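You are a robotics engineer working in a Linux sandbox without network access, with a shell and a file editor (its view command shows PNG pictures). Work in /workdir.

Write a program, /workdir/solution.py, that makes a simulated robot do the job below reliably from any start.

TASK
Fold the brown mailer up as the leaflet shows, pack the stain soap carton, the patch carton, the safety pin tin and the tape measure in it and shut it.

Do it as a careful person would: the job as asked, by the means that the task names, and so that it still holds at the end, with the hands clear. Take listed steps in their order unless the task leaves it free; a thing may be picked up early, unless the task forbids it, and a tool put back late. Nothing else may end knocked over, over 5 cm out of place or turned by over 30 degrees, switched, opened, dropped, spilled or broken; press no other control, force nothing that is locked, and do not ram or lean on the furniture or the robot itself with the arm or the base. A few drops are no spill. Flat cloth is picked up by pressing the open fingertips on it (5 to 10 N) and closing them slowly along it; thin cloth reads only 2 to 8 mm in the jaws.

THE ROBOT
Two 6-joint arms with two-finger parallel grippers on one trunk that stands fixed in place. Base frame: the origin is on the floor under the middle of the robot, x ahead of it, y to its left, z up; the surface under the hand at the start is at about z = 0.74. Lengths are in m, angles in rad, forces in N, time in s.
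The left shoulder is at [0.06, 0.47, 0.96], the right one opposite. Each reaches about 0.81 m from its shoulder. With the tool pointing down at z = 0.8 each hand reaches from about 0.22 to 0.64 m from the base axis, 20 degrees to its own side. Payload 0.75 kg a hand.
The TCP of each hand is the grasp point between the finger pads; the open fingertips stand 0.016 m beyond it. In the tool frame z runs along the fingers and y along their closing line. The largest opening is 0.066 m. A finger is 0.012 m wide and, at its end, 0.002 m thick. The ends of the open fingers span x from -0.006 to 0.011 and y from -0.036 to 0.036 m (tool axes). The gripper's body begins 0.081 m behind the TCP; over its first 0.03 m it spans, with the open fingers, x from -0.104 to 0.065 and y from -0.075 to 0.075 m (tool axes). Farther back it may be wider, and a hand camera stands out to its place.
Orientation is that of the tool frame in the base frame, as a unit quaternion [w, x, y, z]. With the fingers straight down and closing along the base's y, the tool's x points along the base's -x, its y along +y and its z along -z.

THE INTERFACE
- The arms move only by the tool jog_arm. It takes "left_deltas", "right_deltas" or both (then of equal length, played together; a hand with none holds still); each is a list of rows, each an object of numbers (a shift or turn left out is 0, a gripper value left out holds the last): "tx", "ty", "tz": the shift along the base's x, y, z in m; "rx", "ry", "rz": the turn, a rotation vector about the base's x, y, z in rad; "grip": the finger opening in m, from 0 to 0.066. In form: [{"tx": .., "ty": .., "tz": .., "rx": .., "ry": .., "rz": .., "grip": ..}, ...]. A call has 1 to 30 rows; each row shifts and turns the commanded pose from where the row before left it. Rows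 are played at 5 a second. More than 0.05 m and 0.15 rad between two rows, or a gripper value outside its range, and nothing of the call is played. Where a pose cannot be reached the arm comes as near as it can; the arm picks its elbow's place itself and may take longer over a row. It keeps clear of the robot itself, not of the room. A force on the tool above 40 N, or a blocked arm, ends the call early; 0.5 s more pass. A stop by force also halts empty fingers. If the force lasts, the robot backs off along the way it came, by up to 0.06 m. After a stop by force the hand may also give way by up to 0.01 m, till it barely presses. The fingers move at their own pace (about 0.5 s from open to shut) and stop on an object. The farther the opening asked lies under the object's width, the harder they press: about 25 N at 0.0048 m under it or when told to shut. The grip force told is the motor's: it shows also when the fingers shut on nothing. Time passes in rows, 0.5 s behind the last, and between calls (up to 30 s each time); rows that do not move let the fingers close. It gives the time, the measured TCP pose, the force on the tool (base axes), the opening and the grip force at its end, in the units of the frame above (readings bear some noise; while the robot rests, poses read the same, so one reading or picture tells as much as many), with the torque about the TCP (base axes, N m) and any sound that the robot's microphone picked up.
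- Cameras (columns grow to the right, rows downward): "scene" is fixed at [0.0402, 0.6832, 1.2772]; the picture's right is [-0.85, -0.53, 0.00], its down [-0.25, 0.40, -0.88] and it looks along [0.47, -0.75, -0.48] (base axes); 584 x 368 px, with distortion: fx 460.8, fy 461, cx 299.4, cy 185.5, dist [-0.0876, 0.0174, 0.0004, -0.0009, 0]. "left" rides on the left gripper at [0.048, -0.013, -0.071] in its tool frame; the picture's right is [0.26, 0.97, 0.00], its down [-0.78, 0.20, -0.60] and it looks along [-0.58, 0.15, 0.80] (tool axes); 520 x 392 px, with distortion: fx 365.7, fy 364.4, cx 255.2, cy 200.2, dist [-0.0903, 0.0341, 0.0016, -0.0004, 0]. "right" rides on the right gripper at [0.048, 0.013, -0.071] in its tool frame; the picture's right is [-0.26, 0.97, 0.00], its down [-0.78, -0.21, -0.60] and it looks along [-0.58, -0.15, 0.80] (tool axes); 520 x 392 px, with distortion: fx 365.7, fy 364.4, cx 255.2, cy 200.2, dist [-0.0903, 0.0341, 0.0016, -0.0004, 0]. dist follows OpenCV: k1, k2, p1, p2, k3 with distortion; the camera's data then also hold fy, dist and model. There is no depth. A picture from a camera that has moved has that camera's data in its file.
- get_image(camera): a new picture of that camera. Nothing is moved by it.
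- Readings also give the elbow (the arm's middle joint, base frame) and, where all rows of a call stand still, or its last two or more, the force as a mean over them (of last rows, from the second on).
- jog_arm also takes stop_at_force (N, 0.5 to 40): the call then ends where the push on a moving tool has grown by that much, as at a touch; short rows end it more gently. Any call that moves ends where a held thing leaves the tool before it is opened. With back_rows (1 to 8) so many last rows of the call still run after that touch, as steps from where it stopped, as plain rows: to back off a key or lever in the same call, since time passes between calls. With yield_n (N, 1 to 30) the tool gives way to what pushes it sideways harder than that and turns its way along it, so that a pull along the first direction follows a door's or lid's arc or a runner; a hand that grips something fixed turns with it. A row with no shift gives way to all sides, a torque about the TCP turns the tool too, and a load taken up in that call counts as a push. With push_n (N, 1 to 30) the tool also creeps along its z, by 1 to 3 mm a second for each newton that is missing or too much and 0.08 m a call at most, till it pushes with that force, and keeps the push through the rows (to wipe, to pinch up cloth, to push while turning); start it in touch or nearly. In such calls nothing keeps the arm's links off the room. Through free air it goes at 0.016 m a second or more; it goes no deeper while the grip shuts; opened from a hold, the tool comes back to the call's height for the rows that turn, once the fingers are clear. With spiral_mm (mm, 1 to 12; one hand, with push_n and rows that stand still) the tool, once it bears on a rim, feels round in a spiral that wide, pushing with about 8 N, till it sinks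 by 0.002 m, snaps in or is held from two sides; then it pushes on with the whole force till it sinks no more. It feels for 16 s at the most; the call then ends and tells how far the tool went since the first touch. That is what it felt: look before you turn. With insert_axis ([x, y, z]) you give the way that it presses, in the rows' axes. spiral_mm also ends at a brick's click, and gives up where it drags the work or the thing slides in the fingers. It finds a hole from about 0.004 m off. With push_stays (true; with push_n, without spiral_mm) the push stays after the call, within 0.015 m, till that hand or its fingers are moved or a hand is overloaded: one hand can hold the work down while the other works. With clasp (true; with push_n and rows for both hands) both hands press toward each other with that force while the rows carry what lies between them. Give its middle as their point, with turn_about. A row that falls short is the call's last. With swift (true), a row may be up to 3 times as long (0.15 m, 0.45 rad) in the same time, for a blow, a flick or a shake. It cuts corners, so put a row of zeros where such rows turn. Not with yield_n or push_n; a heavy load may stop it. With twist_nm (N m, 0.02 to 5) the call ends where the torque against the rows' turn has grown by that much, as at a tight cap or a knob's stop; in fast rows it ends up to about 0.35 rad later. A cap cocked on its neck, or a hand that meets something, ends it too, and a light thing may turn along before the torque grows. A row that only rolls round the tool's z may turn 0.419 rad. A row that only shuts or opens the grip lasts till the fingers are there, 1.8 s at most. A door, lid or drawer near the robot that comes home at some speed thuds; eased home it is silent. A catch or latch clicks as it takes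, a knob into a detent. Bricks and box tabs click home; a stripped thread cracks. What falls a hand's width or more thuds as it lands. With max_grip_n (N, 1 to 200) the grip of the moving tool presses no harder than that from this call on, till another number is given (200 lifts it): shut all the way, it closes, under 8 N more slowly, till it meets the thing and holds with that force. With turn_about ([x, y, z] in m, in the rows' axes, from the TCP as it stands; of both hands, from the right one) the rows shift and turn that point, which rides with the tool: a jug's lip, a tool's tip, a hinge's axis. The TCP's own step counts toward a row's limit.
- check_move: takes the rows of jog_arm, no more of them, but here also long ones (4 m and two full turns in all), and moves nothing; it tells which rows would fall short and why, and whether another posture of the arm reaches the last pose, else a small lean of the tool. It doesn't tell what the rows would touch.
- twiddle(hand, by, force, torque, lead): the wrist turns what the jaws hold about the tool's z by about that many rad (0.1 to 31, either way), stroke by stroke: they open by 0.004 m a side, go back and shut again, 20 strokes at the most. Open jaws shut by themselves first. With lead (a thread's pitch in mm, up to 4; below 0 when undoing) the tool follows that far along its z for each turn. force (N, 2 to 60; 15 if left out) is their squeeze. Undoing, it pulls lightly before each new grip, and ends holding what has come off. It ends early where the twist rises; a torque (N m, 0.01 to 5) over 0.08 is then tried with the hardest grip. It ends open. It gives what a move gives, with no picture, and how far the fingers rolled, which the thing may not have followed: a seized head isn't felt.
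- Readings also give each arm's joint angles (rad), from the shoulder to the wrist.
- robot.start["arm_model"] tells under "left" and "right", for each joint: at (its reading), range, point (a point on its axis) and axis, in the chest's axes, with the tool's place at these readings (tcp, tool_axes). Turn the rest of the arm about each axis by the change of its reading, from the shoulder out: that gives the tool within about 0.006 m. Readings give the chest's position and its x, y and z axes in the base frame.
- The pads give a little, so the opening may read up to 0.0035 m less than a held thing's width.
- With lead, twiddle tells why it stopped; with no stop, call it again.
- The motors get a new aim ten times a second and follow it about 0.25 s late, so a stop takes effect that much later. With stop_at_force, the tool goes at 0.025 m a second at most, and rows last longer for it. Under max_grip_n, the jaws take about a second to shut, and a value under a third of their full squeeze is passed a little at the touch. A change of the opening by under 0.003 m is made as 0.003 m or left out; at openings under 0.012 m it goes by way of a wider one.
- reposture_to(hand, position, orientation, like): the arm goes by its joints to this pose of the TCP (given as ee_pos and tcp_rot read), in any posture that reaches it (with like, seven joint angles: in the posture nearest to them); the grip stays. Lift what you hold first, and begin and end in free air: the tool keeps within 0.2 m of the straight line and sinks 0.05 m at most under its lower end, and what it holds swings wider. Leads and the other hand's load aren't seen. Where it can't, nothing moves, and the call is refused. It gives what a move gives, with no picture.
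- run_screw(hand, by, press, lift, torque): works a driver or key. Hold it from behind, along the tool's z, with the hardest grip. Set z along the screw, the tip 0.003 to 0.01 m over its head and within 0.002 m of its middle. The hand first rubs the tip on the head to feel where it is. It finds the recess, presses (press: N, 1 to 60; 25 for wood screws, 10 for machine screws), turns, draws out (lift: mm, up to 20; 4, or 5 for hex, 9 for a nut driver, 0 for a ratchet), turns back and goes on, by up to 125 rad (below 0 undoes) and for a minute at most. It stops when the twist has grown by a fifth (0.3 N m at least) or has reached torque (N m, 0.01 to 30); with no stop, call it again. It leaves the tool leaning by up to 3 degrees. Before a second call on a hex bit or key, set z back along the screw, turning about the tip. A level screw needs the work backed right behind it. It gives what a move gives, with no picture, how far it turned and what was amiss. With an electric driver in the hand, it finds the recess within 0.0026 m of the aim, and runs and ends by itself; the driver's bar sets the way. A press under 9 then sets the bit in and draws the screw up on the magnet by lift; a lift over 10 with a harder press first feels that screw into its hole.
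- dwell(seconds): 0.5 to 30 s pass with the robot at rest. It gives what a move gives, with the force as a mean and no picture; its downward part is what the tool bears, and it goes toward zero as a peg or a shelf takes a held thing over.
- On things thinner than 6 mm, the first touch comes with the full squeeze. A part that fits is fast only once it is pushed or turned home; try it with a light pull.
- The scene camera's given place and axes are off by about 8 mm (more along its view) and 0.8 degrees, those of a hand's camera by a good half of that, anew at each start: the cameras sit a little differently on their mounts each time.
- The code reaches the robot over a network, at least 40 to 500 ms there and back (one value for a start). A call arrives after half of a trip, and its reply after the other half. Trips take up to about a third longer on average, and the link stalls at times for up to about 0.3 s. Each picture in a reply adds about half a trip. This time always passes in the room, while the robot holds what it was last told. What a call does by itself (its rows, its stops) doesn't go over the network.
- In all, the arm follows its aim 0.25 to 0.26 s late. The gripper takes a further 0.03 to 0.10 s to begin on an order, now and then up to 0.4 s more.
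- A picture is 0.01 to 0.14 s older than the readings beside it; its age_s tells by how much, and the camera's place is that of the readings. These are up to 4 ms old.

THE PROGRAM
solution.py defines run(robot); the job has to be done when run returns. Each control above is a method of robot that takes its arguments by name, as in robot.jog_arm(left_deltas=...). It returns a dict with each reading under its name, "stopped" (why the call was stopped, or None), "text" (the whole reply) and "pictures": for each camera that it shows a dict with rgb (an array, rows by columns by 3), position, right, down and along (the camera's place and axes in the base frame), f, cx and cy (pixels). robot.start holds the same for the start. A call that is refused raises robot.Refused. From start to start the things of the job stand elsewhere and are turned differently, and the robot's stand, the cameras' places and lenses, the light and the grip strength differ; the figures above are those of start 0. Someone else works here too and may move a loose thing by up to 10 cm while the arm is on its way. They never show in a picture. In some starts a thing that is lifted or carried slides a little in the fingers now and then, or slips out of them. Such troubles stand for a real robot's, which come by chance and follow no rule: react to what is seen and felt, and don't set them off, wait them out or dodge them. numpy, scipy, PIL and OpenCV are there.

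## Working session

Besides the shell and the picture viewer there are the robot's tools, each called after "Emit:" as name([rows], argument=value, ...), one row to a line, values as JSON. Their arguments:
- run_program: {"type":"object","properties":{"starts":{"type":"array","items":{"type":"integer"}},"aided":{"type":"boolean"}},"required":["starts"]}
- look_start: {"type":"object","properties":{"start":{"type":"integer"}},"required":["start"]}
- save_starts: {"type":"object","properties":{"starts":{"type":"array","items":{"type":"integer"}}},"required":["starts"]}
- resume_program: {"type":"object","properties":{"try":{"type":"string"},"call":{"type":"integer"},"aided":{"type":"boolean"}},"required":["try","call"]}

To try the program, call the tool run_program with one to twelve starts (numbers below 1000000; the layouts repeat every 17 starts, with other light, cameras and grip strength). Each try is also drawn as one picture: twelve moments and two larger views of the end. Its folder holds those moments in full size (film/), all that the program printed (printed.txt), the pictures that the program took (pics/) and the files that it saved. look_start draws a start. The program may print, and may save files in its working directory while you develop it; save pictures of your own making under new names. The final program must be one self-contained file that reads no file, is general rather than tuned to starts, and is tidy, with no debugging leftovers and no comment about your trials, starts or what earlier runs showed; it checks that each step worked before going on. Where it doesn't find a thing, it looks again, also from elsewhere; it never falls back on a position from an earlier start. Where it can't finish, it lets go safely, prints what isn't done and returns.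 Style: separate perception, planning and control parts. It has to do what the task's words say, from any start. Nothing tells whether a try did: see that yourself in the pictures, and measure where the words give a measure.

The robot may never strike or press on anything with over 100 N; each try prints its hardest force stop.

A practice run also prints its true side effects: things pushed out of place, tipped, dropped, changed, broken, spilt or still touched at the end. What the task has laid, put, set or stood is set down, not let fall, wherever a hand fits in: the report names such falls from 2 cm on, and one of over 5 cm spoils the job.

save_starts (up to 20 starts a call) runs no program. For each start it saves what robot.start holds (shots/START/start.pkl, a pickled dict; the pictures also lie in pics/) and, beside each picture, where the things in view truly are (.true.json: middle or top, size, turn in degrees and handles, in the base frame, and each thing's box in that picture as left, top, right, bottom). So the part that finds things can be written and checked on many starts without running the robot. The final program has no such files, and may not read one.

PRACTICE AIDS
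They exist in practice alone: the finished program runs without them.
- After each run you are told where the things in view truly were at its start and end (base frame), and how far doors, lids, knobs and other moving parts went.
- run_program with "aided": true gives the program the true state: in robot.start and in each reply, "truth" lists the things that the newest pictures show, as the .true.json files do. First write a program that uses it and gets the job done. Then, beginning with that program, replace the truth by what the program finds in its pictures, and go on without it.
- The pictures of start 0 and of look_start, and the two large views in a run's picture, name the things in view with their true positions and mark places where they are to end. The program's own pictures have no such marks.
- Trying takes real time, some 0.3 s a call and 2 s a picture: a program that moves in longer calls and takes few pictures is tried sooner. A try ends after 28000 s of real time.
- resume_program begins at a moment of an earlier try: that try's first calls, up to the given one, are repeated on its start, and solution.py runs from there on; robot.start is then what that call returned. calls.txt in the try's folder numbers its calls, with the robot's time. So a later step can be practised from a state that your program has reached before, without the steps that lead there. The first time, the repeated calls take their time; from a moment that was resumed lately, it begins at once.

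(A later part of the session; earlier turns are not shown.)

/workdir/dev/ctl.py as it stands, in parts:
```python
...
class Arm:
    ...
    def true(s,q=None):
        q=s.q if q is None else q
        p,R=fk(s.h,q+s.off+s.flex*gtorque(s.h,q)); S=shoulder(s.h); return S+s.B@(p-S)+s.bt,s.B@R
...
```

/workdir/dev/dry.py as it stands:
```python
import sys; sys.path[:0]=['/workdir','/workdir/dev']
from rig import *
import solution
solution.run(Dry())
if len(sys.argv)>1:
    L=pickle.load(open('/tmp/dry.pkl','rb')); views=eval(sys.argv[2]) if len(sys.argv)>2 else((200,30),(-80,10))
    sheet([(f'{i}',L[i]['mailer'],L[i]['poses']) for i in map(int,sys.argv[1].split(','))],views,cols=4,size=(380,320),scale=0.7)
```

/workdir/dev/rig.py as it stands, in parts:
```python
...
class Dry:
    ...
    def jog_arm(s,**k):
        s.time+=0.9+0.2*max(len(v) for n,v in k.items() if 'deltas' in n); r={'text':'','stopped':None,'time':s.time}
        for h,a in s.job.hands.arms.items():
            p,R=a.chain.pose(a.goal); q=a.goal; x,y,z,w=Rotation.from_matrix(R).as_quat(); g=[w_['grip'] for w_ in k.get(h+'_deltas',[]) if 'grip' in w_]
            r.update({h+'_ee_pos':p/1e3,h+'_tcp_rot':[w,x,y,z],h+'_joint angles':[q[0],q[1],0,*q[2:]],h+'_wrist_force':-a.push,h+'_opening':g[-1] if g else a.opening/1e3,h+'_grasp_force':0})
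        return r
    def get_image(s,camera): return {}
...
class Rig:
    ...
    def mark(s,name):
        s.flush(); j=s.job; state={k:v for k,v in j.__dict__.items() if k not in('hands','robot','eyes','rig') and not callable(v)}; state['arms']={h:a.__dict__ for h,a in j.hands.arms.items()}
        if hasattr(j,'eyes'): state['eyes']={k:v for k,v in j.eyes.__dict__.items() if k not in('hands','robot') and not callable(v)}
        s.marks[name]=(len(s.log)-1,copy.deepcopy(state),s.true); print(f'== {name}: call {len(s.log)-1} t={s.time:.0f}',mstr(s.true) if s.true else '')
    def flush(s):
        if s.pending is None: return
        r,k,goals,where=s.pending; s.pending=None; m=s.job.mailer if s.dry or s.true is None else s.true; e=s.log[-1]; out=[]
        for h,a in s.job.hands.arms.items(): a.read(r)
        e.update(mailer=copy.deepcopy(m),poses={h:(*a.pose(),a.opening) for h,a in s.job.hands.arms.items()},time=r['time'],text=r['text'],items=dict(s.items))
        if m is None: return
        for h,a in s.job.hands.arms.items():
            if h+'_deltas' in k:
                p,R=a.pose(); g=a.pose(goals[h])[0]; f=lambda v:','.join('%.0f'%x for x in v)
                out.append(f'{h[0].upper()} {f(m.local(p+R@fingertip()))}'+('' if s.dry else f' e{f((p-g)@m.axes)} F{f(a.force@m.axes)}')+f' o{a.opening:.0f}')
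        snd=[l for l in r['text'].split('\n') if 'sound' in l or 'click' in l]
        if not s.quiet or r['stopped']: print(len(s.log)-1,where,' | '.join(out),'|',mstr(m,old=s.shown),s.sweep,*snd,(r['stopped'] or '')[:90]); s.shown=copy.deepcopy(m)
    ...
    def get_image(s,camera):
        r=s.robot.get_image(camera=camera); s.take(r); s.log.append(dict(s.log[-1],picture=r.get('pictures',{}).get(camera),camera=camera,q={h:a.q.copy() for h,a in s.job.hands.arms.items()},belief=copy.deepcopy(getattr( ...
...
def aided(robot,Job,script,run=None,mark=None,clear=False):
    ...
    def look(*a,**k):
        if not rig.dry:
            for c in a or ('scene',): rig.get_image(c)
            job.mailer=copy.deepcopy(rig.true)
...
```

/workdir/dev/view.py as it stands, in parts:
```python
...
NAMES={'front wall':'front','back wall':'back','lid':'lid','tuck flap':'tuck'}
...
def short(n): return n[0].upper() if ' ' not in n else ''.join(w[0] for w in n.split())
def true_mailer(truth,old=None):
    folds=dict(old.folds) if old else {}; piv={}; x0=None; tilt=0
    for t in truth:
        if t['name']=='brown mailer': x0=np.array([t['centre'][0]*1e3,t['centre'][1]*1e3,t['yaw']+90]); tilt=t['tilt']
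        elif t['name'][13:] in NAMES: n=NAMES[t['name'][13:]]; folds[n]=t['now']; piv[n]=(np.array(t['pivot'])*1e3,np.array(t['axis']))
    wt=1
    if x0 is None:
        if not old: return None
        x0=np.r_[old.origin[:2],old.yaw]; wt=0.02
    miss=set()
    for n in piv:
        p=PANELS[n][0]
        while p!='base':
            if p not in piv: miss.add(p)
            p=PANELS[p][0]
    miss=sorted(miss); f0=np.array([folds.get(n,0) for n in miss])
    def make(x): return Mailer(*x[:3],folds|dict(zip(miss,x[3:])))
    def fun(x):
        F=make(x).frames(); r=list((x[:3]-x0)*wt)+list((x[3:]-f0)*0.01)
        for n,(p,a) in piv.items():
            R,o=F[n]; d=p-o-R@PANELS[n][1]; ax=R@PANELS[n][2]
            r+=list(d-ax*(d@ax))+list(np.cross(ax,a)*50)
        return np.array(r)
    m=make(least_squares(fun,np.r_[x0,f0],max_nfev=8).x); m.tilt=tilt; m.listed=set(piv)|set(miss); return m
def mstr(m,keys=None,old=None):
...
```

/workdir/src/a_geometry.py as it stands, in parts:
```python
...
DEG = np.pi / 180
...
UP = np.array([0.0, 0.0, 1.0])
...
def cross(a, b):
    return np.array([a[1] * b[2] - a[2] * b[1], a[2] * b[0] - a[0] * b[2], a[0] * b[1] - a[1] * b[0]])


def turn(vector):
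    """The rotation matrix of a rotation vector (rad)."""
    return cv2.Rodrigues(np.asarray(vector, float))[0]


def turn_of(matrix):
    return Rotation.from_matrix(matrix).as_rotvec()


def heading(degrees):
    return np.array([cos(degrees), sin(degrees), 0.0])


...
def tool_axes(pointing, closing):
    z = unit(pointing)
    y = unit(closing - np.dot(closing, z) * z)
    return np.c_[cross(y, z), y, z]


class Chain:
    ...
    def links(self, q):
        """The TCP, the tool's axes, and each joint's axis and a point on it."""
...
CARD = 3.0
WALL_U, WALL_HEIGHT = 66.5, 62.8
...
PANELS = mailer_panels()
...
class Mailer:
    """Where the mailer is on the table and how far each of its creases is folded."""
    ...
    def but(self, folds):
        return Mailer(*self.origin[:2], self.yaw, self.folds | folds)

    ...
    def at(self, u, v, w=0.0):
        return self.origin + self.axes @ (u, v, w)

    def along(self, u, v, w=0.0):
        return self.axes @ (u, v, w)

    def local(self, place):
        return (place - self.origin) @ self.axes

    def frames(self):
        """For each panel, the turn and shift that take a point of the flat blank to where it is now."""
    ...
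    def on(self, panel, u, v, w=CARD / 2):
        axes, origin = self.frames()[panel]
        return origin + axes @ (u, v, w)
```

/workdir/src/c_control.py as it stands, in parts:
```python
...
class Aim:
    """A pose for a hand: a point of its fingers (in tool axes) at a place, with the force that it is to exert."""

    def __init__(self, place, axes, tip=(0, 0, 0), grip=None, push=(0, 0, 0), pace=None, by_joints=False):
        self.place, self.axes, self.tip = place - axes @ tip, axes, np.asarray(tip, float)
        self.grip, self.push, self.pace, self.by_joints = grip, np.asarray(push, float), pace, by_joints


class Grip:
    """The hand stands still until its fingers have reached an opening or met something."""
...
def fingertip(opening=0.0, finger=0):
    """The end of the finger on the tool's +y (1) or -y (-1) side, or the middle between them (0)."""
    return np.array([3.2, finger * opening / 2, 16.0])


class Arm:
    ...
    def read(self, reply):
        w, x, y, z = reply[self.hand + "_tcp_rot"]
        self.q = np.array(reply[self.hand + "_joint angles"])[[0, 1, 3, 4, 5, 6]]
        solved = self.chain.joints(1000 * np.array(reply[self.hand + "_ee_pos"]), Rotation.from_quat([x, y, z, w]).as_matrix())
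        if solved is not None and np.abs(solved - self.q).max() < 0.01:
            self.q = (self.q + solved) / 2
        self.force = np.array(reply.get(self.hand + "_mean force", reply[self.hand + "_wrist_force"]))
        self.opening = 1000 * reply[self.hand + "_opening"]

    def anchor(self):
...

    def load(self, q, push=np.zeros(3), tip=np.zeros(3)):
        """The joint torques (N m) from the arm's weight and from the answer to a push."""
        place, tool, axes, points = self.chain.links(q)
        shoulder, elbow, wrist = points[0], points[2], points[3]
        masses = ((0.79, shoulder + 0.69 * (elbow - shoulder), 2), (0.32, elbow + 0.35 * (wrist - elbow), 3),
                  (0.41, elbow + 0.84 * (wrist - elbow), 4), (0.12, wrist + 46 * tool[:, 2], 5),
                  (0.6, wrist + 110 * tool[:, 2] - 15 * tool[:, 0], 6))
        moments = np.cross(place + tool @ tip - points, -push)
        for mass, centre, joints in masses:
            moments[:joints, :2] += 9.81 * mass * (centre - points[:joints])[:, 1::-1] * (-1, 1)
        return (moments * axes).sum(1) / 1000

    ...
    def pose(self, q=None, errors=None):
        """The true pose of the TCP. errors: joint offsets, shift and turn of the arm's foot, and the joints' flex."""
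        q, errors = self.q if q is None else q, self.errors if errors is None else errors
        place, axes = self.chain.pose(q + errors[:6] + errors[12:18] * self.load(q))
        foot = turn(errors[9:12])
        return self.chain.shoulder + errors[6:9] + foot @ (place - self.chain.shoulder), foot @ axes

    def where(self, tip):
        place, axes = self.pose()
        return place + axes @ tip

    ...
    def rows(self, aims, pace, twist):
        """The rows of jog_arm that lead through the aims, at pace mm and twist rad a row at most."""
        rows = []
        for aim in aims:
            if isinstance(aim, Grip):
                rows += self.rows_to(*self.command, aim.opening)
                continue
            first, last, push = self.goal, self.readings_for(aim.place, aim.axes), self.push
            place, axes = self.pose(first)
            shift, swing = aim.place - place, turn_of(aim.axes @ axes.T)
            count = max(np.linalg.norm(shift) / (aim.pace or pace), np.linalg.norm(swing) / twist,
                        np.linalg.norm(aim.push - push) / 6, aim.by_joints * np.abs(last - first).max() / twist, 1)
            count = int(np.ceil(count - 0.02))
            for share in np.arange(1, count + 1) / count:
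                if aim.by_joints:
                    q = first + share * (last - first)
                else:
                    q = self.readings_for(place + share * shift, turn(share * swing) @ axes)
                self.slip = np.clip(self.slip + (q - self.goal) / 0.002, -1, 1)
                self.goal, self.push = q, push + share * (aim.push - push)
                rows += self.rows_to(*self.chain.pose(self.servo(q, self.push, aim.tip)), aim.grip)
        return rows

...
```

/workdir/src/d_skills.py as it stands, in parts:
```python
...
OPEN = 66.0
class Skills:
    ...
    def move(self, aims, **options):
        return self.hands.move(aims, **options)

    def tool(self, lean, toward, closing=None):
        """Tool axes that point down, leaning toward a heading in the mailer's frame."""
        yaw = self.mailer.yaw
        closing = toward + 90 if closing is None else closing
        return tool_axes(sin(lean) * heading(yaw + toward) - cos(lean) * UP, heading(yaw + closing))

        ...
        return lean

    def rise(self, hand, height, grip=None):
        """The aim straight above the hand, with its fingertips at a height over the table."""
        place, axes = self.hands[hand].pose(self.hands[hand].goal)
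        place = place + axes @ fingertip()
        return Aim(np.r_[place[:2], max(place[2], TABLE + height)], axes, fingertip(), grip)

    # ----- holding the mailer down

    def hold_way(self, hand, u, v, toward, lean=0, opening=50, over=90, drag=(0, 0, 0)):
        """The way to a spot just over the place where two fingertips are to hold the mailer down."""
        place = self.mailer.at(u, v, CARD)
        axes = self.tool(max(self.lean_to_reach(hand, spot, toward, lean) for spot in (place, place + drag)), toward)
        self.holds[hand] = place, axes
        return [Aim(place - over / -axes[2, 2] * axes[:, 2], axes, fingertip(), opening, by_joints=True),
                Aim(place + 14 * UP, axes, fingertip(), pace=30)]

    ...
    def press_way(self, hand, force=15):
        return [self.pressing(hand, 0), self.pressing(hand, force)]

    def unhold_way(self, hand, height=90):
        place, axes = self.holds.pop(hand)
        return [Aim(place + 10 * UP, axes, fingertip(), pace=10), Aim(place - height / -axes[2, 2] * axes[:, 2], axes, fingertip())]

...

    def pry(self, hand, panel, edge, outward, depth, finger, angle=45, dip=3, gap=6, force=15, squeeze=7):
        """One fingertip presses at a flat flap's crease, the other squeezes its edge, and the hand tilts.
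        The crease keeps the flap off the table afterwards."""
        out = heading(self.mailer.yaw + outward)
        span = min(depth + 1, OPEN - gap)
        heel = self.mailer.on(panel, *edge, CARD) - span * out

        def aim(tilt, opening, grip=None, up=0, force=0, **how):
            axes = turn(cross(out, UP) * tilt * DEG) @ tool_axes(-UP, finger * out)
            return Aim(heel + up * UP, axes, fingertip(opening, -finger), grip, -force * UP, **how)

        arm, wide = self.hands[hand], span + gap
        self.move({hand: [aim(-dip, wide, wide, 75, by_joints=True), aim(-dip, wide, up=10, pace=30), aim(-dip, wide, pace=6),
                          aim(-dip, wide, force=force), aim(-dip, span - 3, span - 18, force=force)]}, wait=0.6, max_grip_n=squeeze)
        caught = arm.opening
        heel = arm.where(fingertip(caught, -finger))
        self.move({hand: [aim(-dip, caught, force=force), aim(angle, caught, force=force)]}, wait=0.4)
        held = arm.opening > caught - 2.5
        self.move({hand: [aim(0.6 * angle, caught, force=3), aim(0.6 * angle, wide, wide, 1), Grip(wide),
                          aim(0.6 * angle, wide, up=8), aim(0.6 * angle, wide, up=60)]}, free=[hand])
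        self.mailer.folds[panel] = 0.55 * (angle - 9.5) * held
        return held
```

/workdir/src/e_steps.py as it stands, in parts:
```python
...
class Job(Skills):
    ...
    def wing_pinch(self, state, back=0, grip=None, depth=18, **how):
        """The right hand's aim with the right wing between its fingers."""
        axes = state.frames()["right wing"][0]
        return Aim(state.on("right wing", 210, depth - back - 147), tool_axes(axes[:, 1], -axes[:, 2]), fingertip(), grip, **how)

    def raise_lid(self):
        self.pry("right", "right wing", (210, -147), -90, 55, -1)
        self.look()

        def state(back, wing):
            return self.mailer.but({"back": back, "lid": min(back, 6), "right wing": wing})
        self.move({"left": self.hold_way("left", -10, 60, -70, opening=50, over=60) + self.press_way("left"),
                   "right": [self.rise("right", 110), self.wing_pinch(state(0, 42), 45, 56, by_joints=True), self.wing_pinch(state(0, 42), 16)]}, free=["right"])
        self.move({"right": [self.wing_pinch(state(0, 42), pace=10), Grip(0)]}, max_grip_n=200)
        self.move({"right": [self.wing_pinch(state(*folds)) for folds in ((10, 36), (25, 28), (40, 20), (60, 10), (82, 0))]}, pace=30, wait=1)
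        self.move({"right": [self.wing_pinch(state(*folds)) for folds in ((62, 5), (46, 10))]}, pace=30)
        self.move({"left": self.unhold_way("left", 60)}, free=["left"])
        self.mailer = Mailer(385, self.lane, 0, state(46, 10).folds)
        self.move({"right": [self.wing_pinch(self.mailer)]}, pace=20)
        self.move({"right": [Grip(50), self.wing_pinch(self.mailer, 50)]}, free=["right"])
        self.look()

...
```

```bash
cd /workdir && python3 - <<'E'
import re
s=open('dev/view.py').read()
s=s.replace("piv[n]=(np.array(t['pivot'])*1e3,np.array(t['axis']))","piv[n]=(np.array(t['pivot'])*1e3,np.array(t['axis']),np.array(t['centre'])*1e3)")
s=s.replace("for n,(p,a) in piv.items():","for n,(p,a,c) in piv.items():")
s=s.replace("r+=list(d-ax*(d@ax))+list(np.cross(ax,a)*50)","r+=list(d-ax*(d@ax))+list(np.cross(ax,a)*50)+list(0.7*(c-o-R@CEN[n]))")
s=s.replace("list((x[3:]-f0)*0.01)","list((x[3:]-f0)*0.04)")
s=s.replace("def true_mailer(","CEN={n:np.r_[(p[3].min(0)+p[3].max(0))/2,1.5] for n,p in PANELS.items()}\ndef true_mailer(")
s=s.replace("max_nfev=8).x); m.tilt=tilt;","max_nfev=10).x); m.tilt=tilt;")
open('dev/view.py','w').write(s)

s=open('src/c_control.py').read()
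s=s.replace("pace=None, by_joints=False):","pace=None, twist=None, by_joints=False):")
s=s.replace("self.grip, self.push, self.pace, self.by_joints = grip, np.asarray(push, float), pace, by_joints","self.grip, self.push = grip, np.asarray(push, float)\n        self.pace, self.twist, self.by_joints = pace, twist, by_joints")
s=s.replace("np.linalg.norm(swing) / twist,","np.linalg.norm(swing) / (aim.twist or twist),")
open('src/c_control.py','w').write(s)
E
python3 - <<'E'
import sys,json; sys.path[:0]=['/workdir/dev']
from view import *
for c in ('left','right','scene'):
    d=json.load(open(f'/workdir/shots/0/pics/000_{c}.true.json')); d=d if isinstance(d,list) else d['things']
    m=Mailer(346.2,-150.9,-13.88)
    for t in d:
        if t['name'][13:] in NAMES: n=NAMES[t['name'][13:]]; print(n,m.local(np.array(t['centre'])*1e3)-CEN[n],[m.local(np.array(h)*1e3) for h in t.get('handles',[])])
E
grep -rh "left the tool\|leaves the tool\|has left" runs/*/printed.txt | head -3; python3 - <<'E'
import sys; sys.path[:0]=['/workdir/dev']
from view import *
L=load(25); print(L[30]['text'][:400])
E
```

```text
front [-0.3  0.4 -0.5] []
left outer [ 0.4  0.1 -0.5] []
back [-0.3  0.3 -0.5] []
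left front ear [ 0.9 -1.  -0.5] [array([-92.9, 154.1,   1. ])]
left top [ 0.1  0.2 -0.5] []
left back ear [-1.5 -0.6 -0.5] [array([ 92.4, 154.6,   1. ])]
left inner [-0.1  0.2 -0.5] [array([  0.2, 227.6,   1. ])]
right outer [ 0.2 -0.2 -0.5] []
right back ear [-1.3  0.7 -0.5] [array([  92.5, -154.4,    1. ])]
right top [-0.4 -0.5 -0.5] []
front [-0.3  0.4 -0.5] []
left outer [ 0.4  0.1 -0.5] []
back [-0.3  0.3 -0.5] []
left front ear [ 0.9 -1.  -0.5] [array([-92.9, 154.1,   1. ])]
left top [ 0.1  0.2 -0.5] []
left back ear [-1.5 -0.6 -0.5] [array([ 92.4, 154.6,   1. ])]
left inner [-0.1  0.2 -0.5] [array([  0.2, 227.6,   1. ])]
right outer [ 0.2 -0.2 -0.5] []
right back ear [-1.3  0.7 -0.5] [array([  92.5, -154.4,    1. ])]
right top [-0.4 -0.5 -0.5] []
front [-0.3  0.4 -0.5] []
left outer [ 0.4  0.1 -0.5] []
back [-0.3  0.3 -0.5] []
left front ear [ 0.9 -1.  -0.5] [array([-92.9, 154.1,   1. ])]
left top [ 0.1  0.2 -0.5] []
left back ear [-1.5 -0.6 -0.5] [array([ 92.4, 154.6,   1. ])]
left inner [-0.1  0.2 -0.5] [array([  0.2, 227.6,   1. ])]
right outer [ 0.2 -0.2 -0.5] []
right back ear [-1.3  0.7 -0.5] [array([  92.5, -154.4,    1. ])]
right top [-0.4 -0.5 -0.5] []
31 overfold_b R -12,-104,98 e-61,71,-42 F-0,-0,1 o22 | @416,-200,-13.5 F=6 B=118 L=14 lbe=-1 rbe=-1 rw=4  stopped in row 4 (right hand): the held thing left the tool; the commanded pose is now the
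c_control.Trouble: stopped in row 4 (right hand): the held thing left the tool; the commanded pose is now the measured one
time: 78.3
left_ee_pos: [0.471, 0.001, 0.7657]
left_tcp_rot: [0.14, 0.764, 0.601, -0.187]
left_wrist_force: [-0.1, -0.5, 7.9]
left_mean force: [-0.14, 0.02, 8.76]
left_moment: [0.06, 0.11, -0.11]
left_opening: 0.0659
left_grasp_force: 0.0
left_joint angles: [0.721, 1.103, 0.0, 0.803, 0.483, 1.066, -1.29]
left_elbow: [0.2811, 0.2758, 1.0419]
right_ee_pos: [0.335, -0.3179, 0.7849]
right_tcp_rot: [-0
```

```bash
cd /workdir && python3 - <<'E'
s=open('src/c_control.py').read()
s=s.replace("""        self.opening = 1000 * reply[self.hand + "_opening"]
""","""        self.moment = np.array(reply[self.hand + "_moment"])
        self.opening, self.squeeze = 1000 * reply[self.hand + "_opening"], reply[self.hand + "_grasp_force"]
""")
s=s.replace('''    def load(self, q, push''','''    def felt_command(self):
        """The commanded pose, told from how hard the motors work."""
        place, _, axes, points = self.chain.links(self.q)
        felt = ((np.cross(place - points, self.force) / 1000 + self.moment) * axes).sum(1)
        return self.chain.pose(self.q - self.GIVE * (self.load(self.q) + felt))

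    def load(self, q, push''')
open('src/c_control.py','w').write(s)
s=open('dev/rig.py').read()
s=s.replace("h+'_grasp_force':0}","h+'_grasp_force':0,h+'_moment':[0,0,0]}")
s=s.replace("+f' o{a.opening:.0f}')","+f' o{a.opening:.0f}'+(f' g{a.squeeze:.0f}' if 1<a.squeeze<20 else ''))")
s=s.replace("time=r['time'],text=r['text'],","time=r['time'],text=r['text'],cmd={h:(a.command,a.felt_command(),a.goal.copy(),a.q.copy()) for h,a in s.job.hands.arms.items()},")
open('dev/rig.py','w').write(s)

s=open('src/d_skills.py').read()
i=s.index("    def pry(")
s=s[:i]+'''    def pry(self, hand, panel, edge, outward, depth, finger, angle=45, dip=2.5, gap=6, force=16, squeeze=8):
        """One fingertip presses at a flat flap's crease, the other squeezes its edge, and the hand tilts.
        The crease keeps the flap off the table afterwards."""
        out = heading(self.mailer.yaw + outward)
        span = min(depth + 1, OPEN - gap)
        heel = self.mailer.on(panel, *edge, CARD) - span * out

        def aim(tilt, opening, grip=None, up=0, force=0, **how):
            axes = turn(cross(out, UP) * tilt * DEG) @ tool_axes(-UP, finger * out)
            return Aim(heel + up * UP, axes, fingertip(opening, -finger), grip, -force * UP, **how)

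        arm, wide = self.hands[hand], span + gap
        self.move({hand: [aim(-dip, wide, wide, 75, by_joints=True), aim(-dip, wide, up=10, pace=30), aim(-dip, wide, pace=6),
                          aim(-dip, wide, force=force)]}, max_grip_n=squeeze)
        heel = arm.where(fingertip(wide, -finger))
        self.move({hand: [aim(-dip, wide, force=force), aim(-dip, span - 3, span - 18, force=force)]}, wait=0.8)
        caught = arm.opening
        heel = arm.where(fingertip(caught, -finger))
        self.move({hand: [aim(2, caught, force=force, twist=0.025), aim(angle, caught, force=force, twist=0.1)]}, wait=0.4)
        held = arm.opening > caught - 3.5
        self.move({hand: [aim(0.6 * angle, caught, force=3), aim(0.6 * angle, wide, wide, 1), Grip(wide),
                          aim(0.6 * angle, wide, up=8), aim(0.6 * angle, wide, up=60)]}, free=[hand])
        self.mailer.folds[panel] = 0.55 * (angle - 9.5) * held
        return held
'''
open('src/d_skills.py','w').write(s)
E
cat > solution.py <<'E'
import sys; sys.path[:0]=['/workdir/src','/workdir/dev']
from rig import *
from e_steps import *
def script(j,rig):
    j.mailer=copy.deepcopy(rig.true)
    j.raise_lid(); rig.mark('carried')
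    j.pry('right','front',(-120,0),180,53.5,1,squeeze=10,force=18); j.look(); rig.mark('front')
def run(robot): aided(robot,Job,script,22,'ready')
E
git -C /workdir init -q 2>/dev/null; grep -n "pry('right','front'" runs/025_start0/solution.py; python3 dev/dry.py
```

```text
7:    j.pry('right','front',(-LID_U,-45),180,63,-1); j.look(); rig.mark('front')
8 pry R 210,-122,2 o62 |   
9 pry R 210,-117,2 o38 |   
10 pry R 210,-112,16 o38 |   
11 pry R 210,-126,77 o62 |   
12 raise_lid L -10,60,3 o50 | R 210,-131,37 o56 | rw=20  
13 raise_lid L -10,60,3 o50 | R 210,-131,37 o56 |   
14 raise_lid R 210,-120,26 o0 |   
15 raise_lid R 78,-129,144 o0 |   
16 raise_lid R 155,-128,114 o0 |   
17 raise_lid L -17,78,63 o50 |   
18 raise_lid R 155,-128,114 o0 | @385,-200,0.0 B=46 L=6 rw=10  
19 raise_lid R 148,-178,120 o50 |   
== carried: call 19 t=33 @313,-185,-3.7 
20 pry R -96,-0,2 o60 |  r.fing+1~rw:-8@4 r.rail~rw:-4@8 l.d405~hand:3@28 
21 pry R -96,-0,2 o60 |  l.d405~hand:-20@4 l.body~hand:-19@9 l.mount~hand:-15@4 l.rail~hand:-9@8 l.fing-1~hand:-12@13 
22 pry R -91,-0,2 o36 |  l.fing-1~hand:-12@0 l.rail~hand:7@0 l.body~hand:10@0 l.d405~hand:-1@0 
23 pry R -86,-0,16 o36 |  l.fing-1~hand:-6@0 l.fing+1~hand:-9@6 l.rail~hand:5@4 l.body~hand:8@4 l.d405~hand:-3@5 
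24 pry R -100,-0,76 o60 |  l.fing+1~hand:-9@5 l.rail~hand:1@6 l.d405~hand:-13@7 l.body~hand:-12@7 l.mount~hand:-1@7 
== front: call 24 t=53 @313,-185,-3.7 
```

```bash
cd /workdir && python3 - <<'E'
s=open('src/d_skills.py').read()
s=s.replace("    # ----- holding the mailer down",'''    def park(self, hand):
        s = SIDE[hand]
        return Aim(self.mailer.at(-20, 260 * s, 170), self.tool(0, -40 * s), fingertip(), by_joints=True)

    # ----- holding the mailer down''')
open('src/d_skills.py','w').write(s)
s=open('src/e_steps.py').read()
s=s.replace('''self.move({"right": [Grip(50), self.wing_pinch(self.mailer, 50)]}, free=["right"])''','''self.move({"right": [Grip(50), self.wing_pinch(self.mailer, 60), Aim(self.mailer.at(60, -190, 130), self.tool(0, 0), fingertip(), by_joints=True)],
                   "left": [self.park("left")]}, free=HANDS)''')
open('src/e_steps.py','w').write(s)
E
python3 dev/dry.py | tail -8
```

```text
18 raise_lid R 155,-128,114 o0 | @385,-200,0.0 B=46 L=6 rw=10  
19 raise_lid L -20,260,170 o50 | R 60,-190,130 o50 |   
== carried: call 19 t=37 @313,-185,-3.7 
20 pry R -96,-0,2 o60 |   
21 pry R -91,-0,2 o36 |   
22 pry R -86,-0,16 o36 |   
23 pry R -100,-0,76 o60 |   
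== front: call 23 t=50 @313,-185,-3.7 
```

Emit:
resume_program(try="runs/022_start0", call=7, aided=true)

```text
start 0: the program ran to its end; ended at 66 s after 19 calls; force stops 0; side effects: none; picture: runs/028_start0/film.png
truly, at the start (base frame, m): brown mailer middle [0.346, -0.151, 0.741], turned -104.0 degrees; stain soap carton middle [0.353, 0.232, 0.757], turned 0.0 degrees; brown mailer inside top [0.35, -0.152, 0.743], turned -104.0 degrees; patch carton middle [0.475, 0.148, 0.756], turned 0.0 degrees; safety pin tin middle [0.353, 0.148, 0.757], turned -90.0 degrees; tape measure middle [0.477, 0.232, 0.756], turned 0.0 degrees; brown mailer front wall middle [0.251, -0.127, 0.741], turned to 0.0 degrees (shut 90.0, open 0.0); brown mailer left outer wall middle [0.379, -0.02, 0.741], turned to 0.0 degrees (shut 90.0, open 0.0); brown mailer back wall middle [0.441, -0.174, 0.741], turned to -0.0 degrees (shut 90.0, open 0.0); brown mailer left front ear middle [0.283, -0.002, 0.741], turned to -0.0 degrees (shut 90.0, open 0.0); brown mailer left wall top middle [0.387, 0.014, 0.741], turned to 0.0 degrees (shut 90.0, open 0.0); brown mailer left back ear middle [0.471, -0.048, 0.741], turned to 0.0 degrees (shut 90.0, open 0.0); brown mailer left inner wall middle [0.395, 0.047, 0.741], turned to 0.0 degrees (shut 90.0, open 0.0); brown mailer right outer wall middle [0.314, -0.282, 0.741], turned to 0.0 degrees (shut 90.0, open 0.0); brown mailer right back ear middle [0.409, -0.3, 0.741], turned to 0.0 degrees (shut 90.0, open 0.0); brown mailer right wall top middle [0.305, -0.316, 0.741], turned to 0.0 degrees (shut 90.0, open 0.0)
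truly, at the end (base frame, m): brown mailer middle [0.38, -0.203, 0.742], turned -93.0 degrees; stain soap carton middle [0.353, 0.232, 0.757], turned 0.0 degrees; brown mailer inside top [0.384, -0.203, 0.743], turned -93.0 degrees; patch carton middle [0.475, 0.148, 0.756], turned 0.0 degrees; safety pin tin middle [0.353, 0.148, 0.757], turned -90.0 degrees; tape measure middle [0.477, 0.232, 0.756], turned 0.0 degrees; brown mailer front wall middle [0.282, -0.198, 0.742], turned to 0.0 degrees (shut 90.0, open 0.0); brown mailer left front ear middle [0.29, -0.068, 0.742], turned to 0.8 degrees (shut 90.0, open 0.0); brown mailer left outer wall middle [0.387, -0.068, 0.742], turned to 0.0 degrees (shut 90.0, open 0.0); brown mailer right outer wall middle [0.374, -0.338, 0.742], turned to 0.0 degrees (shut 90.0, open 0.0); brown mailer back wall middle [0.474, -0.207, 0.758], turned to 30.4 degrees (shut 90.0, open 0.0); brown mailer left inner wall middle [0.39, 0.001, 0.742], turned to 0.0 degrees (shut 90.0, open 0.0); brown mailer left wall top middle [0.388, -0.033, 0.742], turned to 0.0 degrees (shut 90.0, open 0.0); goods board middle [0.415, 0.19, 0.744], turned -90.0 degrees; brown mailer left back ear middle [0.479, -0.077, 0.757], turned to 0.0 degrees (shut 90.0, open 0.0); brown mailer right back ear middle [0.466, -0.337, 0.757], turned to 0.0 degrees (shut 90.0, open 0.0)
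truly, parts that move: brown mailer front wall turns from 90 (shut) to 0 (open) degrees: 0 at the start, 0 to 0.2 on the way, 0 at the end; brown mailer left outer wall turns from 90 (shut) to 0 (open) degrees: 0 at the start, 0 to 0.8 on the way, 0 at the end; brown mailer back wall turns from 90 (shut) to 0 (open) degrees: -0 at the start, -0 to 76.1 on the way, 30.4 at the end; brown mailer left front ear turns from 90 (shut) to 0 (open) degrees: -0 at the start, -0 to 0.9 on the way, 0.8 at the end; brown mailer left wall top turns from 90 (shut) to 0 (open) degrees: 0 at the start, 0 to 0 on the way, 0 at the end; brown mailer left back ear turns from 90 (shut) to 0 (open) degrees: 0 at the start, 0 to 0 on the way, 0 at the end; brown mailer left inner wall turns from 90 (shut) to 0 (open) degrees: 0 at the start, 0 to 0 on the way, 0 at the end; brown mailer right outer wall turns from 90 (shut) to 0 (open) degrees: 0 at the start, 0 to 0 on the way, 0 at the end
8 pry R 209,-125,2 e-1,-3,-0 F2,2,12 o62 |   
9 pry R 208,-120,2 e-2,-1,1 F-0,-1,7 o49 g6 | @313,-185,-4.1   
10 pry R 208,-110,23 e-1,2,2 F-1,-2,11 o48 g7 | rw=47  
11 pry R 206,-123,78 e-3,-2,0 F-1,-0,-2 o62 | @313,-186,-4.3 rw=20  
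13 raise_lid L -10,59,3 e-0,-1,-0 F-1,4,7 o50 | R 209,-154,55 e-1,-23,18 F4,-0,-2 o56 |   
14 raise_lid L -10,59,2 e-0,-1,-1 F-2,2,7 o50 | R 208,-132,36 e-2,0,-1 F-3,0,1 o56 |   
15 raise_lid R 209,-118,26 e-1,2,-0 F-6,0,2 o2 | rw=40  
16 raise_lid R 87,-127,142 e1,-2,-2 F3,1,-4 o2 | @309,-187,-5.9 B=76 L=10 rw=-0  
17 raise_lid R 157,-126,113 e-2,-1,-1 F-3,-0,2 o2 | @310,-187,-5.1 B=46 L=4 rw=9  
18 raise_lid L -14,78,64 e2,-1,1 F4,-8,-1 o50 |   
19 raise_lid R 157,-126,114 e-2,-1,-0 F-5,1,1 o2 | @384,-200,-1.0   
20 raise_lid L -28,262,172 e1,1,2 F1,-0,-1 o50 | R 74,-185,130 e-0,-0,0 F5,2,-1 o50 | @380,-201,-3.0 B=31 L=0 rw=13  
== carried: call 21 t=53 @381,-201,-3.0 B=31 rw=13
22 pry R -97,-1,1 e-1,-1,-1 F1,0,7 o61 g2 |   
23 pry R -93,-1,1 e-2,-0,-0 F-2,1,11 o53 g8 | @379,-202,-2.8   
24 pry R -81,-1,16 e-1,-5,-4 F-3,-1,3 o37 | @374,-205,-1.8   
25 pry R -96,-1,75 e-1,-1,-1 F-0,-1,-2 o60 | @380,-203,-2.8   
== front: call 26 t=66 @380,-203,-2.8 B=30 rw=13
```

```bash
cd /workdir && python3 - <<'E'
import sys,re; sys.path[:0]=['/workdir/dev']
from view import *
L=load(28)
for i,e in enumerate(L):
    if i>7 and 'cmd' in e and 'camera' not in e:
        s=''
        for h in HANDS:
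            (p,R),(p2,R2),g,q=e['cmd'][h]; s+=f' {h[0]} dcmd {p2-p} rot {turn_of(R2@R.T)/DEG}'
        p,R,op=e['poses']['right']; m=e['mailer']
        print(i,s,'tips',m.local(p+R@fingertip(op,1)),m.local(p+R@fingertip(op,-1)))
E
cat > solution.py <<'E'
import sys; sys.path[:0]=['/workdir/src','/workdir/dev']
from rig import *
from e_steps import *
def script(j,rig):
    j.mailer=copy.deepcopy(rig.true)
    hand='right'; out=heading(j.mailer.yaw+180); span=54.5; wide=60.5; finger=1; force=18; dip=2.5
    heel=j.mailer.on('front',-120,0,CARD)-span*out
    def aim(tilt, opening, grip=None, up=0, force=0, **how):
        axes = turn(cross(out, UP) * tilt * DEG) @ tool_axes(-UP, finger * out)
        return Aim(heel + up * UP, axes, fingertip(opening, -finger), grip, -force * UP, **how)
    arm=j.hands[hand]
    def show():
        p,R=arm.pose(); print('   tips',j.mailer.local(p+R@fingertip(arm.opening,1)),j.mailer.local(p+R@fingertip(arm.opening,-1)),arm.moment*10)
    j.move({hand: [aim(-dip, wide, wide, 75, by_joints=True), aim(-dip, wide, up=10, pace=30), aim(-dip, wide, pace=6),aim(-dip, wide, force=force)]}, max_grip_n=10); show(); rig.get_image('right')
    heel = arm.where(fingertip(wide, -finger))
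    j.move({hand: [aim(-dip, wide, force=force), aim(-dip, span - 3, span - 18, force=force)]}, wait=0.8); show(); rig.get_image('right')
    c=arm.opening; heel = arm.where(fingertip(c, -finger))
    for t in (-1,1,3,6,12):
        j.move({hand:[aim(t,c,force=force)]},wait=0.2); show(); rig.get_image('right')
def run(robot): aided(robot,Job,script,28,'carried')
E
```

```text
8  l dcmd [ 1.5 -3.4 -2.8] rot [ 0.3  0.4 -0.2] r dcmd [ 0.4 -1.8  4.1] rot [ 0.2 -0.5 -0.2] tips [208.7 -94.3   2.9] [ 208.6 -156.3    0.1]
9  l dcmd [ 1.5 -3.7 -2.1] rot [ 0.2  0.3 -0.2] r dcmd [ 3.4 -1.6  7.9] rot [ 0.5 -1.  -0.3] tips [208.3 -95.1   3.4] [ 208.5 -143.9    1.3]
10  l dcmd [ 1.7 -3.7 -1.9] rot [ 0.1  0.3 -0.2] r dcmd [2.4 1.1 7.4] rot [ 0.7 -1.1  0.3] tips [208.2 -93.2   6.2] [ 208.3 -127.2   39.6]
11  l dcmd [ 1.4 -3.  -2.7] rot [ 0.2  0.4 -0.2] r dcmd [-4.8 -0.6 -5.6] rot [-0.3  0.4  0.4] tips [205.6 -95.3  63.9] [ 206.5 -150.3   91.7]
13  l dcmd [ 3.9 -5.7 13.2] rot [-1.5 -0.6  0. ] r dcmd [ -4.9 -23.6  22.1] rot [0.2 0.2 0.2] tips [ 209.6 -173.1   34.6] [ 209.4 -135.7   76. ]
14  l dcmd [ 5.6 -4.8 13.1] rot [-1.4 -0.7  0.2] r dcmd [-0.2 -2.6  3.3] rot [-0.  -0.2 -0.5] tips [ 207.9 -150.2   15. ] [ 207.9 -112.8   56.5]
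15  l dcmd [ 2.4 -6.4 13.6] rot [-1.4 -0.5 -0.1] r dcmd [ 3.6 -2.5  4.5] rot [ 0.  -0.6 -0.6] tips [ 209.5 -119.1   25.4] [ 209.5 -117.8   26.9]
16  l dcmd [ 3.5 -5.9 12.6] rot [-1.3 -0.6 -0.2] r dcmd [-1.   0.4 -2.3] rot [0.4 0.5 0.4] tips [  87.6 -127.3  142.5] [  85.6 -127.3  142.5]
17  l dcmd [ 3.2 -5.5 12.7] rot [-1.2 -0.6 -0.1] r dcmd [-0.9 -3.5  1.7] rot [-0.2 -0.2 -0.5] tips [ 157.5 -126.5  112.6] [ 156.  -126.2  113.8]
18  l dcmd [-2.2  0.2 -9.2] rot [ 1.3  0.5 -0.3] r dcmd [ 0.4 -3.   2.3] rot [-0.1 -0.4 -0.5] tips [ 157.7 -126.7  112.5] [ 156.1 -126.4  113.8]
19  l dcmd [-2.6  0.9 -8. ] rot [ 1.2  0.5 -0.2] r dcmd [ 2.5 -5.   4.8] rot [-0.  -0.4 -1.3] tips [ 157.5 -126.4  113.4] [ 155.9 -126.1  114.6]
20  l dcmd [-0.5 -2.  -1.9] rot [ 0.4  0.5 -0.4] r dcmd [-1.7 -2.6 -3.7] rot [ 0.   1.2 -0.8] tips [  73.1 -160.6  130.1] [  75.4 -210.   130. ]
22  l dcmd [-0.4 -2.1 -1.5] rot [ 0.2  0.3 -0.4] r dcmd [3.5 3.6 5.2] rot [ 0.8 -0.6  0. ] tips [-127.6   -1.5   -0.7] [-66.5  -1.2   2. ]
23  l dcmd [-0.8 -1.9 -2.1] rot [ 0.3  0.5 -0.4] r dcmd [-0.6  2.8  4. ] rot [ 0.6 -0.8  0.2] tips [-119.8   -0.6   -0.4] [-66.4  -1.    2. ]
24  l dcmd [-0.8 -2.2 -1.7] rot [ 0.2  0.4 -0.4] r dcmd [1.1 0.5 3.7] rot [ 0.2 -0.9 -0. ] tips [-94.5  -0.9  29.3] [-68.4  -1.6   3.5]
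25  l dcmd [-0.4 -2.3 -0.3] rot [ 0.1  0.3 -0.5] r dcmd [-2.1 -2.5 -4.7] rot [-0.2  0.6 -0.1] tips [-122.6   -0.7   88.5] [-68.7  -0.8  61. ]
```

Emit:
resume_program(try="runs/028_start0", call=21, aided=true)

```text
start 0: the program ran to its end; ended at 70 s after 14 calls; force stops 0; side effects: kit mailer front is still touched; picture: runs/029_start0/film.png
truly, at the start (base frame, m): brown mailer middle [0.346, -0.151, 0.741], turned -104.0 degrees; stain soap carton middle [0.353, 0.232, 0.757], turned 0.0 degrees; brown mailer inside top [0.35, -0.152, 0.743], turned -104.0 degrees; patch carton middle [0.475, 0.148, 0.756], turned 0.0 degrees; safety pin tin middle [0.353, 0.148, 0.757], turned -90.0 degrees; tape measure middle [0.477, 0.232, 0.756], turned 0.0 degrees; brown mailer front wall middle [0.251, -0.127, 0.741], turned to 0.0 degrees (shut 90.0, open 0.0); brown mailer left outer wall middle [0.379, -0.02, 0.741], turned to 0.0 degrees (shut 90.0, open 0.0); brown mailer back wall middle [0.441, -0.174, 0.741], turned to -0.0 degrees (shut 90.0, open 0.0); brown mailer left front ear middle [0.283, -0.002, 0.741], turned to -0.0 degrees (shut 90.0, open 0.0); brown mailer left wall top middle [0.387, 0.014, 0.741], turned to 0.0 degrees (shut 90.0, open 0.0); brown mailer left back ear middle [0.471, -0.048, 0.741], turned to 0.0 degrees (shut 90.0, open 0.0); brown mailer left inner wall middle [0.395, 0.047, 0.741], turned to 0.0 degrees (shut 90.0, open 0.0); brown mailer right outer wall middle [0.314, -0.282, 0.741], turned to 0.0 degrees (shut 90.0, open 0.0); brown mailer right back ear middle [0.409, -0.3, 0.741], turned to 0.0 degrees (shut 90.0, open 0.0); brown mailer right wall top middle [0.305, -0.316, 0.741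], turned to 0.0 degrees (shut 90.0, open 0.0)
truly, at the end (base frame, m): brown mailer middle [0.374, -0.203, 0.741], turned -92.0 degrees; stain soap carton middle [0.353, 0.232, 0.757], turned 0.0 degrees; brown mailer inside top [0.378, -0.203, 0.743], turned -92.0 degrees; patch carton middle [0.475, 0.148, 0.756], turned 0.0 degrees; safety pin tin middle [0.353, 0.148, 0.757], turned -90.0 degrees; tape measure middle [0.477, 0.232, 0.756], turned 0.0 degrees; brown mailer front wall middle [0.277, -0.2, 0.741], turned to 0.0 degrees (shut 90.0, open 0.0); brown mailer left front ear middle [0.282, -0.07, 0.742], turned to 0.8 degrees (shut 90.0, open 0.0); brown mailer left outer wall middle [0.379, -0.068, 0.742], turned to 0.0 degrees (shut 90.0, open 0.0); brown mailer right outer wall middle [0.37, -0.338, 0.742], turned to 0.0 degrees (shut 90.0, open 0.0); brown mailer back wall middle [0.468, -0.206, 0.757], turned to 30.0 degrees (shut 90.0, open 0.0); brown mailer left wall top middle [0.38, -0.034, 0.742], turned to 0.0 degrees (shut 90.0, open 0.0); brown mailer left inner wall middle [0.381, 0.001, 0.742], turned to 0.0 degrees (shut 90.0, open 0.0); brown mailer left back ear middle [0.471, -0.077, 0.757], turned to 0.0 degrees (shut 90.0, open 0.0); brown mailer right back ear middle [0.463, -0.336, 0.757], turned to 0.0 degrees (shut 90.0, open 0.0); goods board middle [0.415, 0.19, 0.744], turned -90.0 degrees
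truly, parts that move: brown mailer front wall turns from 90 (shut) to 0 (open) degrees: 0 at the start, 0 to 1.4 on the way, 0 at the end; brown mailer left outer wall turns from 90 (shut) to 0 (open) degrees: 0 at the start, 0 to 0.8 on the way, 0 at the end; brown mailer back wall turns from 90 (shut) to 0 (open) degrees: -0 at the start, -0 to 76.1 on the way, 30 at the end; brown mailer left front ear turns from 90 (shut) to 0 (open) degrees: -0 at the start, -0 to 0.9 on the way, 0.8 at the end; brown mailer left wall top turns from 90 (shut) to 0 (open) degrees: 0 at the start, 0 to 0 on the way, 0 at the end; brown mailer left back ear turns from 90 (shut) to 0 (open) degrees: 0 at the start, 0 to 0 on the way, 0 at the end; brown mailer left inner wall turns from 90 (shut) to 0 (open) degrees: 0 at the start, 0 to 0 on the way, 0 at the end; brown mailer right outer wall turns from 90 (shut) to 0 (open) degrees: 0 at the start, 0 to 0 on the way, 0 at the end
22 script R -97,-2,0 e-1,-2,-2 F2,3,10 o61 |   
   tips [-127.4   -2.1   -1.1] [-66.6  -2.2   1.6] [-0.7 -2.5 -0.2]
24 script R -93,-2,1 e-2,-0,0 F-3,0,11 o54 g8 | @379,-202,-2.8   
   tips [-121.5   -2.5   -0.2] [-67.7  -2.5   2. ] [ 0.4 -3.2 -2.1]
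26 script R -94,-1,1 e-1,-0,-0 F-0,-0,9 o53 g8 | @379,-202,-2.4 F=1  
   tips [-121.9   -2.8    1. ] [-68.9  -2.8   2. ] [-0.3 -3.6 -0.8]
28 script R -88,-1,2 e1,-2,-0 F1,-0,6 o37 | @375,-203,-1.8 F=0  
   tips [-111.9   -4.7    2.6] [-75.2  -4.8   2.1] [-0.3 -1.5  0. ]
30 script R -89,-1,3 e-0,-3,-1 F0,-0,8 o37 |   
   tips [-113.1   -5.2    3.8] [-76.4  -5.2   2. ] [-0.2 -2.6  0.4]
32 script R -89,-1,4 e-0,-2,-1 F-1,0,8 o37 |   
   tips [-113.    -5.     6.1] [-76.5  -4.9   2.2] [-0.2 -2.2  0.5]
34 script R -89,-1,6 e-1,-3,-1 F-1,-0,5 o36 |   
   tips [-112.9   -5.3   10. ] [-77.4  -5.3   2.4] [ 0.2 -1.7 -0.1]
```

```bash
cd /workdir && python3 - <<'E'
import sys,re; sys.path[:0]=['/workdir/dev']
from view import *
L=load(29)
T=[e['picture']['rgb'] for e in L[22:] if e.get('picture')]
print(len(T))
T=[cv2.resize(t[130:392,40:480],None,fx=1.3,fy=1.3) for t in T[:4]]
cv2.imwrite('/tmp/m.png',np.vstack([np.hstack(T[:2]),np.hstack(T[2:])])[...,::-1])
E
```

```text
7
```

View /tmp/m.png

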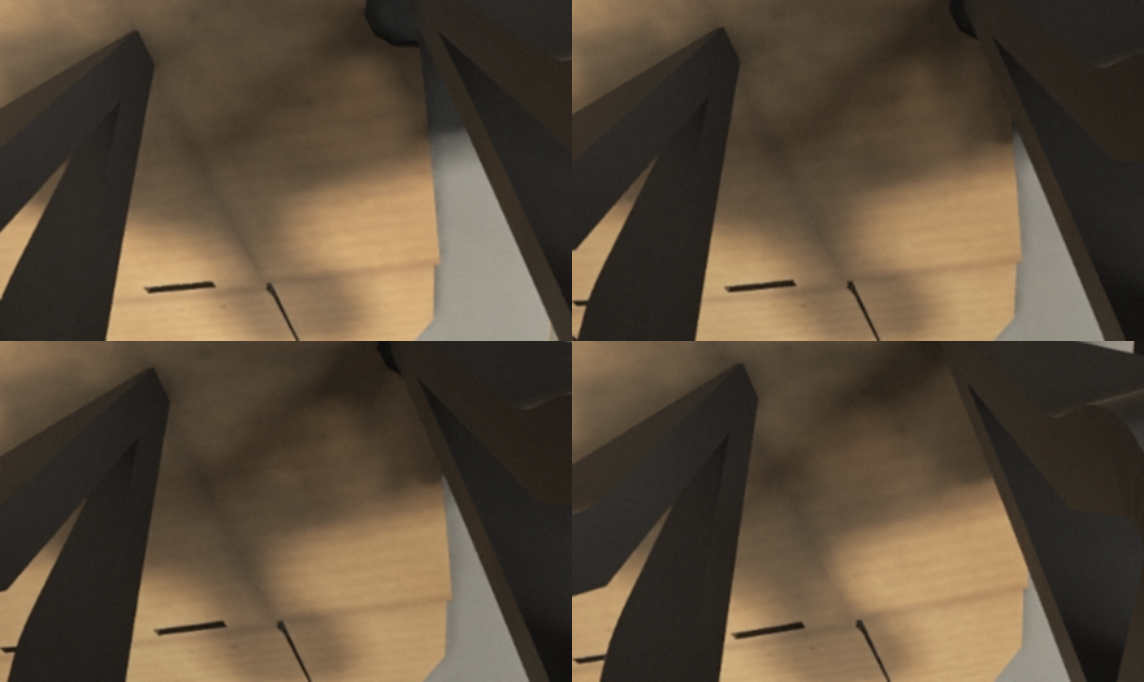

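```bash
cd /workdir
python3 - <<'E'
s=open('src/c_control.py').read()
i=s.index("    def felt_command"); k=s.index("    def load(self")
s=s[:i]+s[k:]
open('src/c_control.py','w').write(s)
s=open('dev/rig.py').read()
s=s.replace("a.felt_command(),","")
open('dev/rig.py','w').write(s)
s=open('src/d_skills.py').read()
s=s.replace("def hold_way(self, hand, u, v, toward, lean=0, opening=50, over=90, drag=(0, 0, 0)):","def hold_way(self, hand, u, v, toward, lean=0, opening=50, over=60, drag=(0, 0, 0)):")
s=s.replace("def unhold_way(self, hand, height=90):","def unhold_way(self, hand, height=60):")
open('src/d_skills.py','w').write(s)
E
cat > src/e_steps.py <<'E'
from d_skills import *


class Job(Skills):
    lane = -200

    def wing_pinch(self, back, wing, away=0, grip=None, tilt=0, lid=None, **how):
        """The right hand's aim with the right wing between its fingers, for given folds of the back wall and
        the wing, and with the base tilted about the front crease."""
        state = self.mailer.but({"back": back, "lid": min(back, 8) if lid is None else lid, "right wing": wing})
        axes, pivot, swing = state.frames()["right wing"][0], state.at(-WALL_U, 0), turn(state.along(0, -tilt * DEG))
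        place = pivot + swing @ (state.on("right wing", 210, -129 - away) - pivot)
        return Aim(place, swing @ tool_axes(axes[:, 1], -axes[:, 2]), fingertip(), grip, **how)

    def raise_lid(self):
        self.pry("right", "right wing", (210, -147), -90, 55, -1)
        self.look()
        self.move({"left": self.hold_way("left", -10, 60, -70) + self.press_way("left"),
                   "right": [self.rise("right", 110), self.wing_pinch(0, 42, 45, 56, by_joints=True), self.wing_pinch(0, 42, 16)]}, free=["right"])
        self.move({"right": [self.wing_pinch(0, 42, pace=10), Grip(0)]}, max_grip_n=200)
        self.move({"right": [self.wing_pinch(*folds) for folds in ((10, 36), (25, 28), (40, 20), (60, 10), (82, 0))]}, pace=30, wait=1)
        self.move({"right": [self.wing_pinch(62, 5), self.wing_pinch(40, 10, lid=3)]}, pace=30)
        self.move({"left": self.unhold_way("left")}, free=["left"])
        self.mailer = Mailer(388, self.lane, 0, self.mailer.folds | {"back": 40, "lid": 3, "right wing": 10})
        self.move({"right": [self.wing_pinch(40, 10, lid=3)]}, pace=20)
        self.look()

    def crease_front_wall(self):
        self.move({"left": self.hold_way("left", -105, 40, -90, opening=20) + self.press_way("left")})
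        self.move({"right": [self.wing_pinch(42, 10 - tilt / 5, tilt=tilt, lid=5) for tilt in (10, 20, 30, 40, 52)]}, pace=30, wait=1)
        self.move({"right": [self.wing_pinch(40, 10 - tilt / 5, tilt=tilt, lid=3) for tilt in (40, 26)]}, pace=30)
        self.move({"left": self.unhold_way("left", 90)}, free=["left"])
        self.move({"right": [self.wing_pinch(38, 10 - tilt / 5, tilt=tilt, lid=2) for tilt in (13, 0)]}, pace=30)
        self.mailer.folds["front"] = 20
        self.look()

    def overfold_back_wall(self):
        self.move({"left": self.hold_way("left", 0, 158, -90, 38, OPEN, 90) + self.press_way("left")})
        self.move({"right": [self.wing_pinch(back, 10 - (back - 40) / 4.5) for back in np.linspace(50, 150, 8)]}, pace=30)
        self.move({"right": []}, wait=4)
        self.look()
        self.move({"right": [self.wing_pinch(back, -8, lid=(back - 90) / 8) for back in (135, 120, 105, 90)]
                   + [Grip(40), self.wing_pinch(90, -8, 60, lid=0)]}, pace=30, free=["right"])
        self.mailer.folds.update({"back": 87, "lid": 0, "right wing": 0})
        self.look()
E
cat > solution.py <<'E'
import sys; sys.path[:0]=['/workdir/src','/workdir/dev']
from rig import *
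from e_steps import *
def script(j,rig):
    j.mailer=copy.deepcopy(rig.true)
    j.raise_lid(); rig.mark('carried')
    j.crease_front_wall(); rig.mark('front')
    j.overfold_back_wall(); rig.mark('back')
def run(robot): aided(robot,Job,script,22,'ready')
E
python3 dev/dry.py
```

```text
8 pry R 210,-122,2 o62 |   
9 pry R 210,-117,2 o38 |   
10 pry R 210,-112,16 o38 |   
11 pry R 210,-126,77 o62 |   
12 raise_lid L -10,60,3 o50 | R 210,-131,37 o56 | rw=20  
13 raise_lid L -10,60,3 o50 | R 210,-131,37 o56 |   
14 raise_lid R 210,-120,26 o0 |   
15 raise_lid R 75,-129,144 o0 |   
16 raise_lid R 169,-128,102 o0 |   
17 raise_lid L -17,78,63 o50 |   
18 raise_lid R 169,-128,102 o0 | @388,-200,0.0 B=40 L=3 rw=10  
== carried: call 18 t=32 @313,-185,-3.7 
19 crease_fro L -105,40,3 o20 |   
20 crease_fro R -3,-129,248 o0 |   
21 crease_fro R 104,-129,193 o0 |   
22 crease_fro L -105,86,93 o20 |   
23 crease_fro R 174,-128,97 o0 |  r.fing-1~rw:-6@4 
== front: call 23 t=45 @313,-185,-3.7 
24 overfold_b L 0,158,3 o66 | F=20 r.fing-1~rw:-5@0 
25 overfold_b R -59,-128,72 o0 |  r.fing+1~rw:-5@0 
26 overfold_b R -59,-128,72 o0 |   
27 overfold_b R 80,-188,145 o40 |   
== back: call 27 t=62 @313,-185,-3.7 
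```

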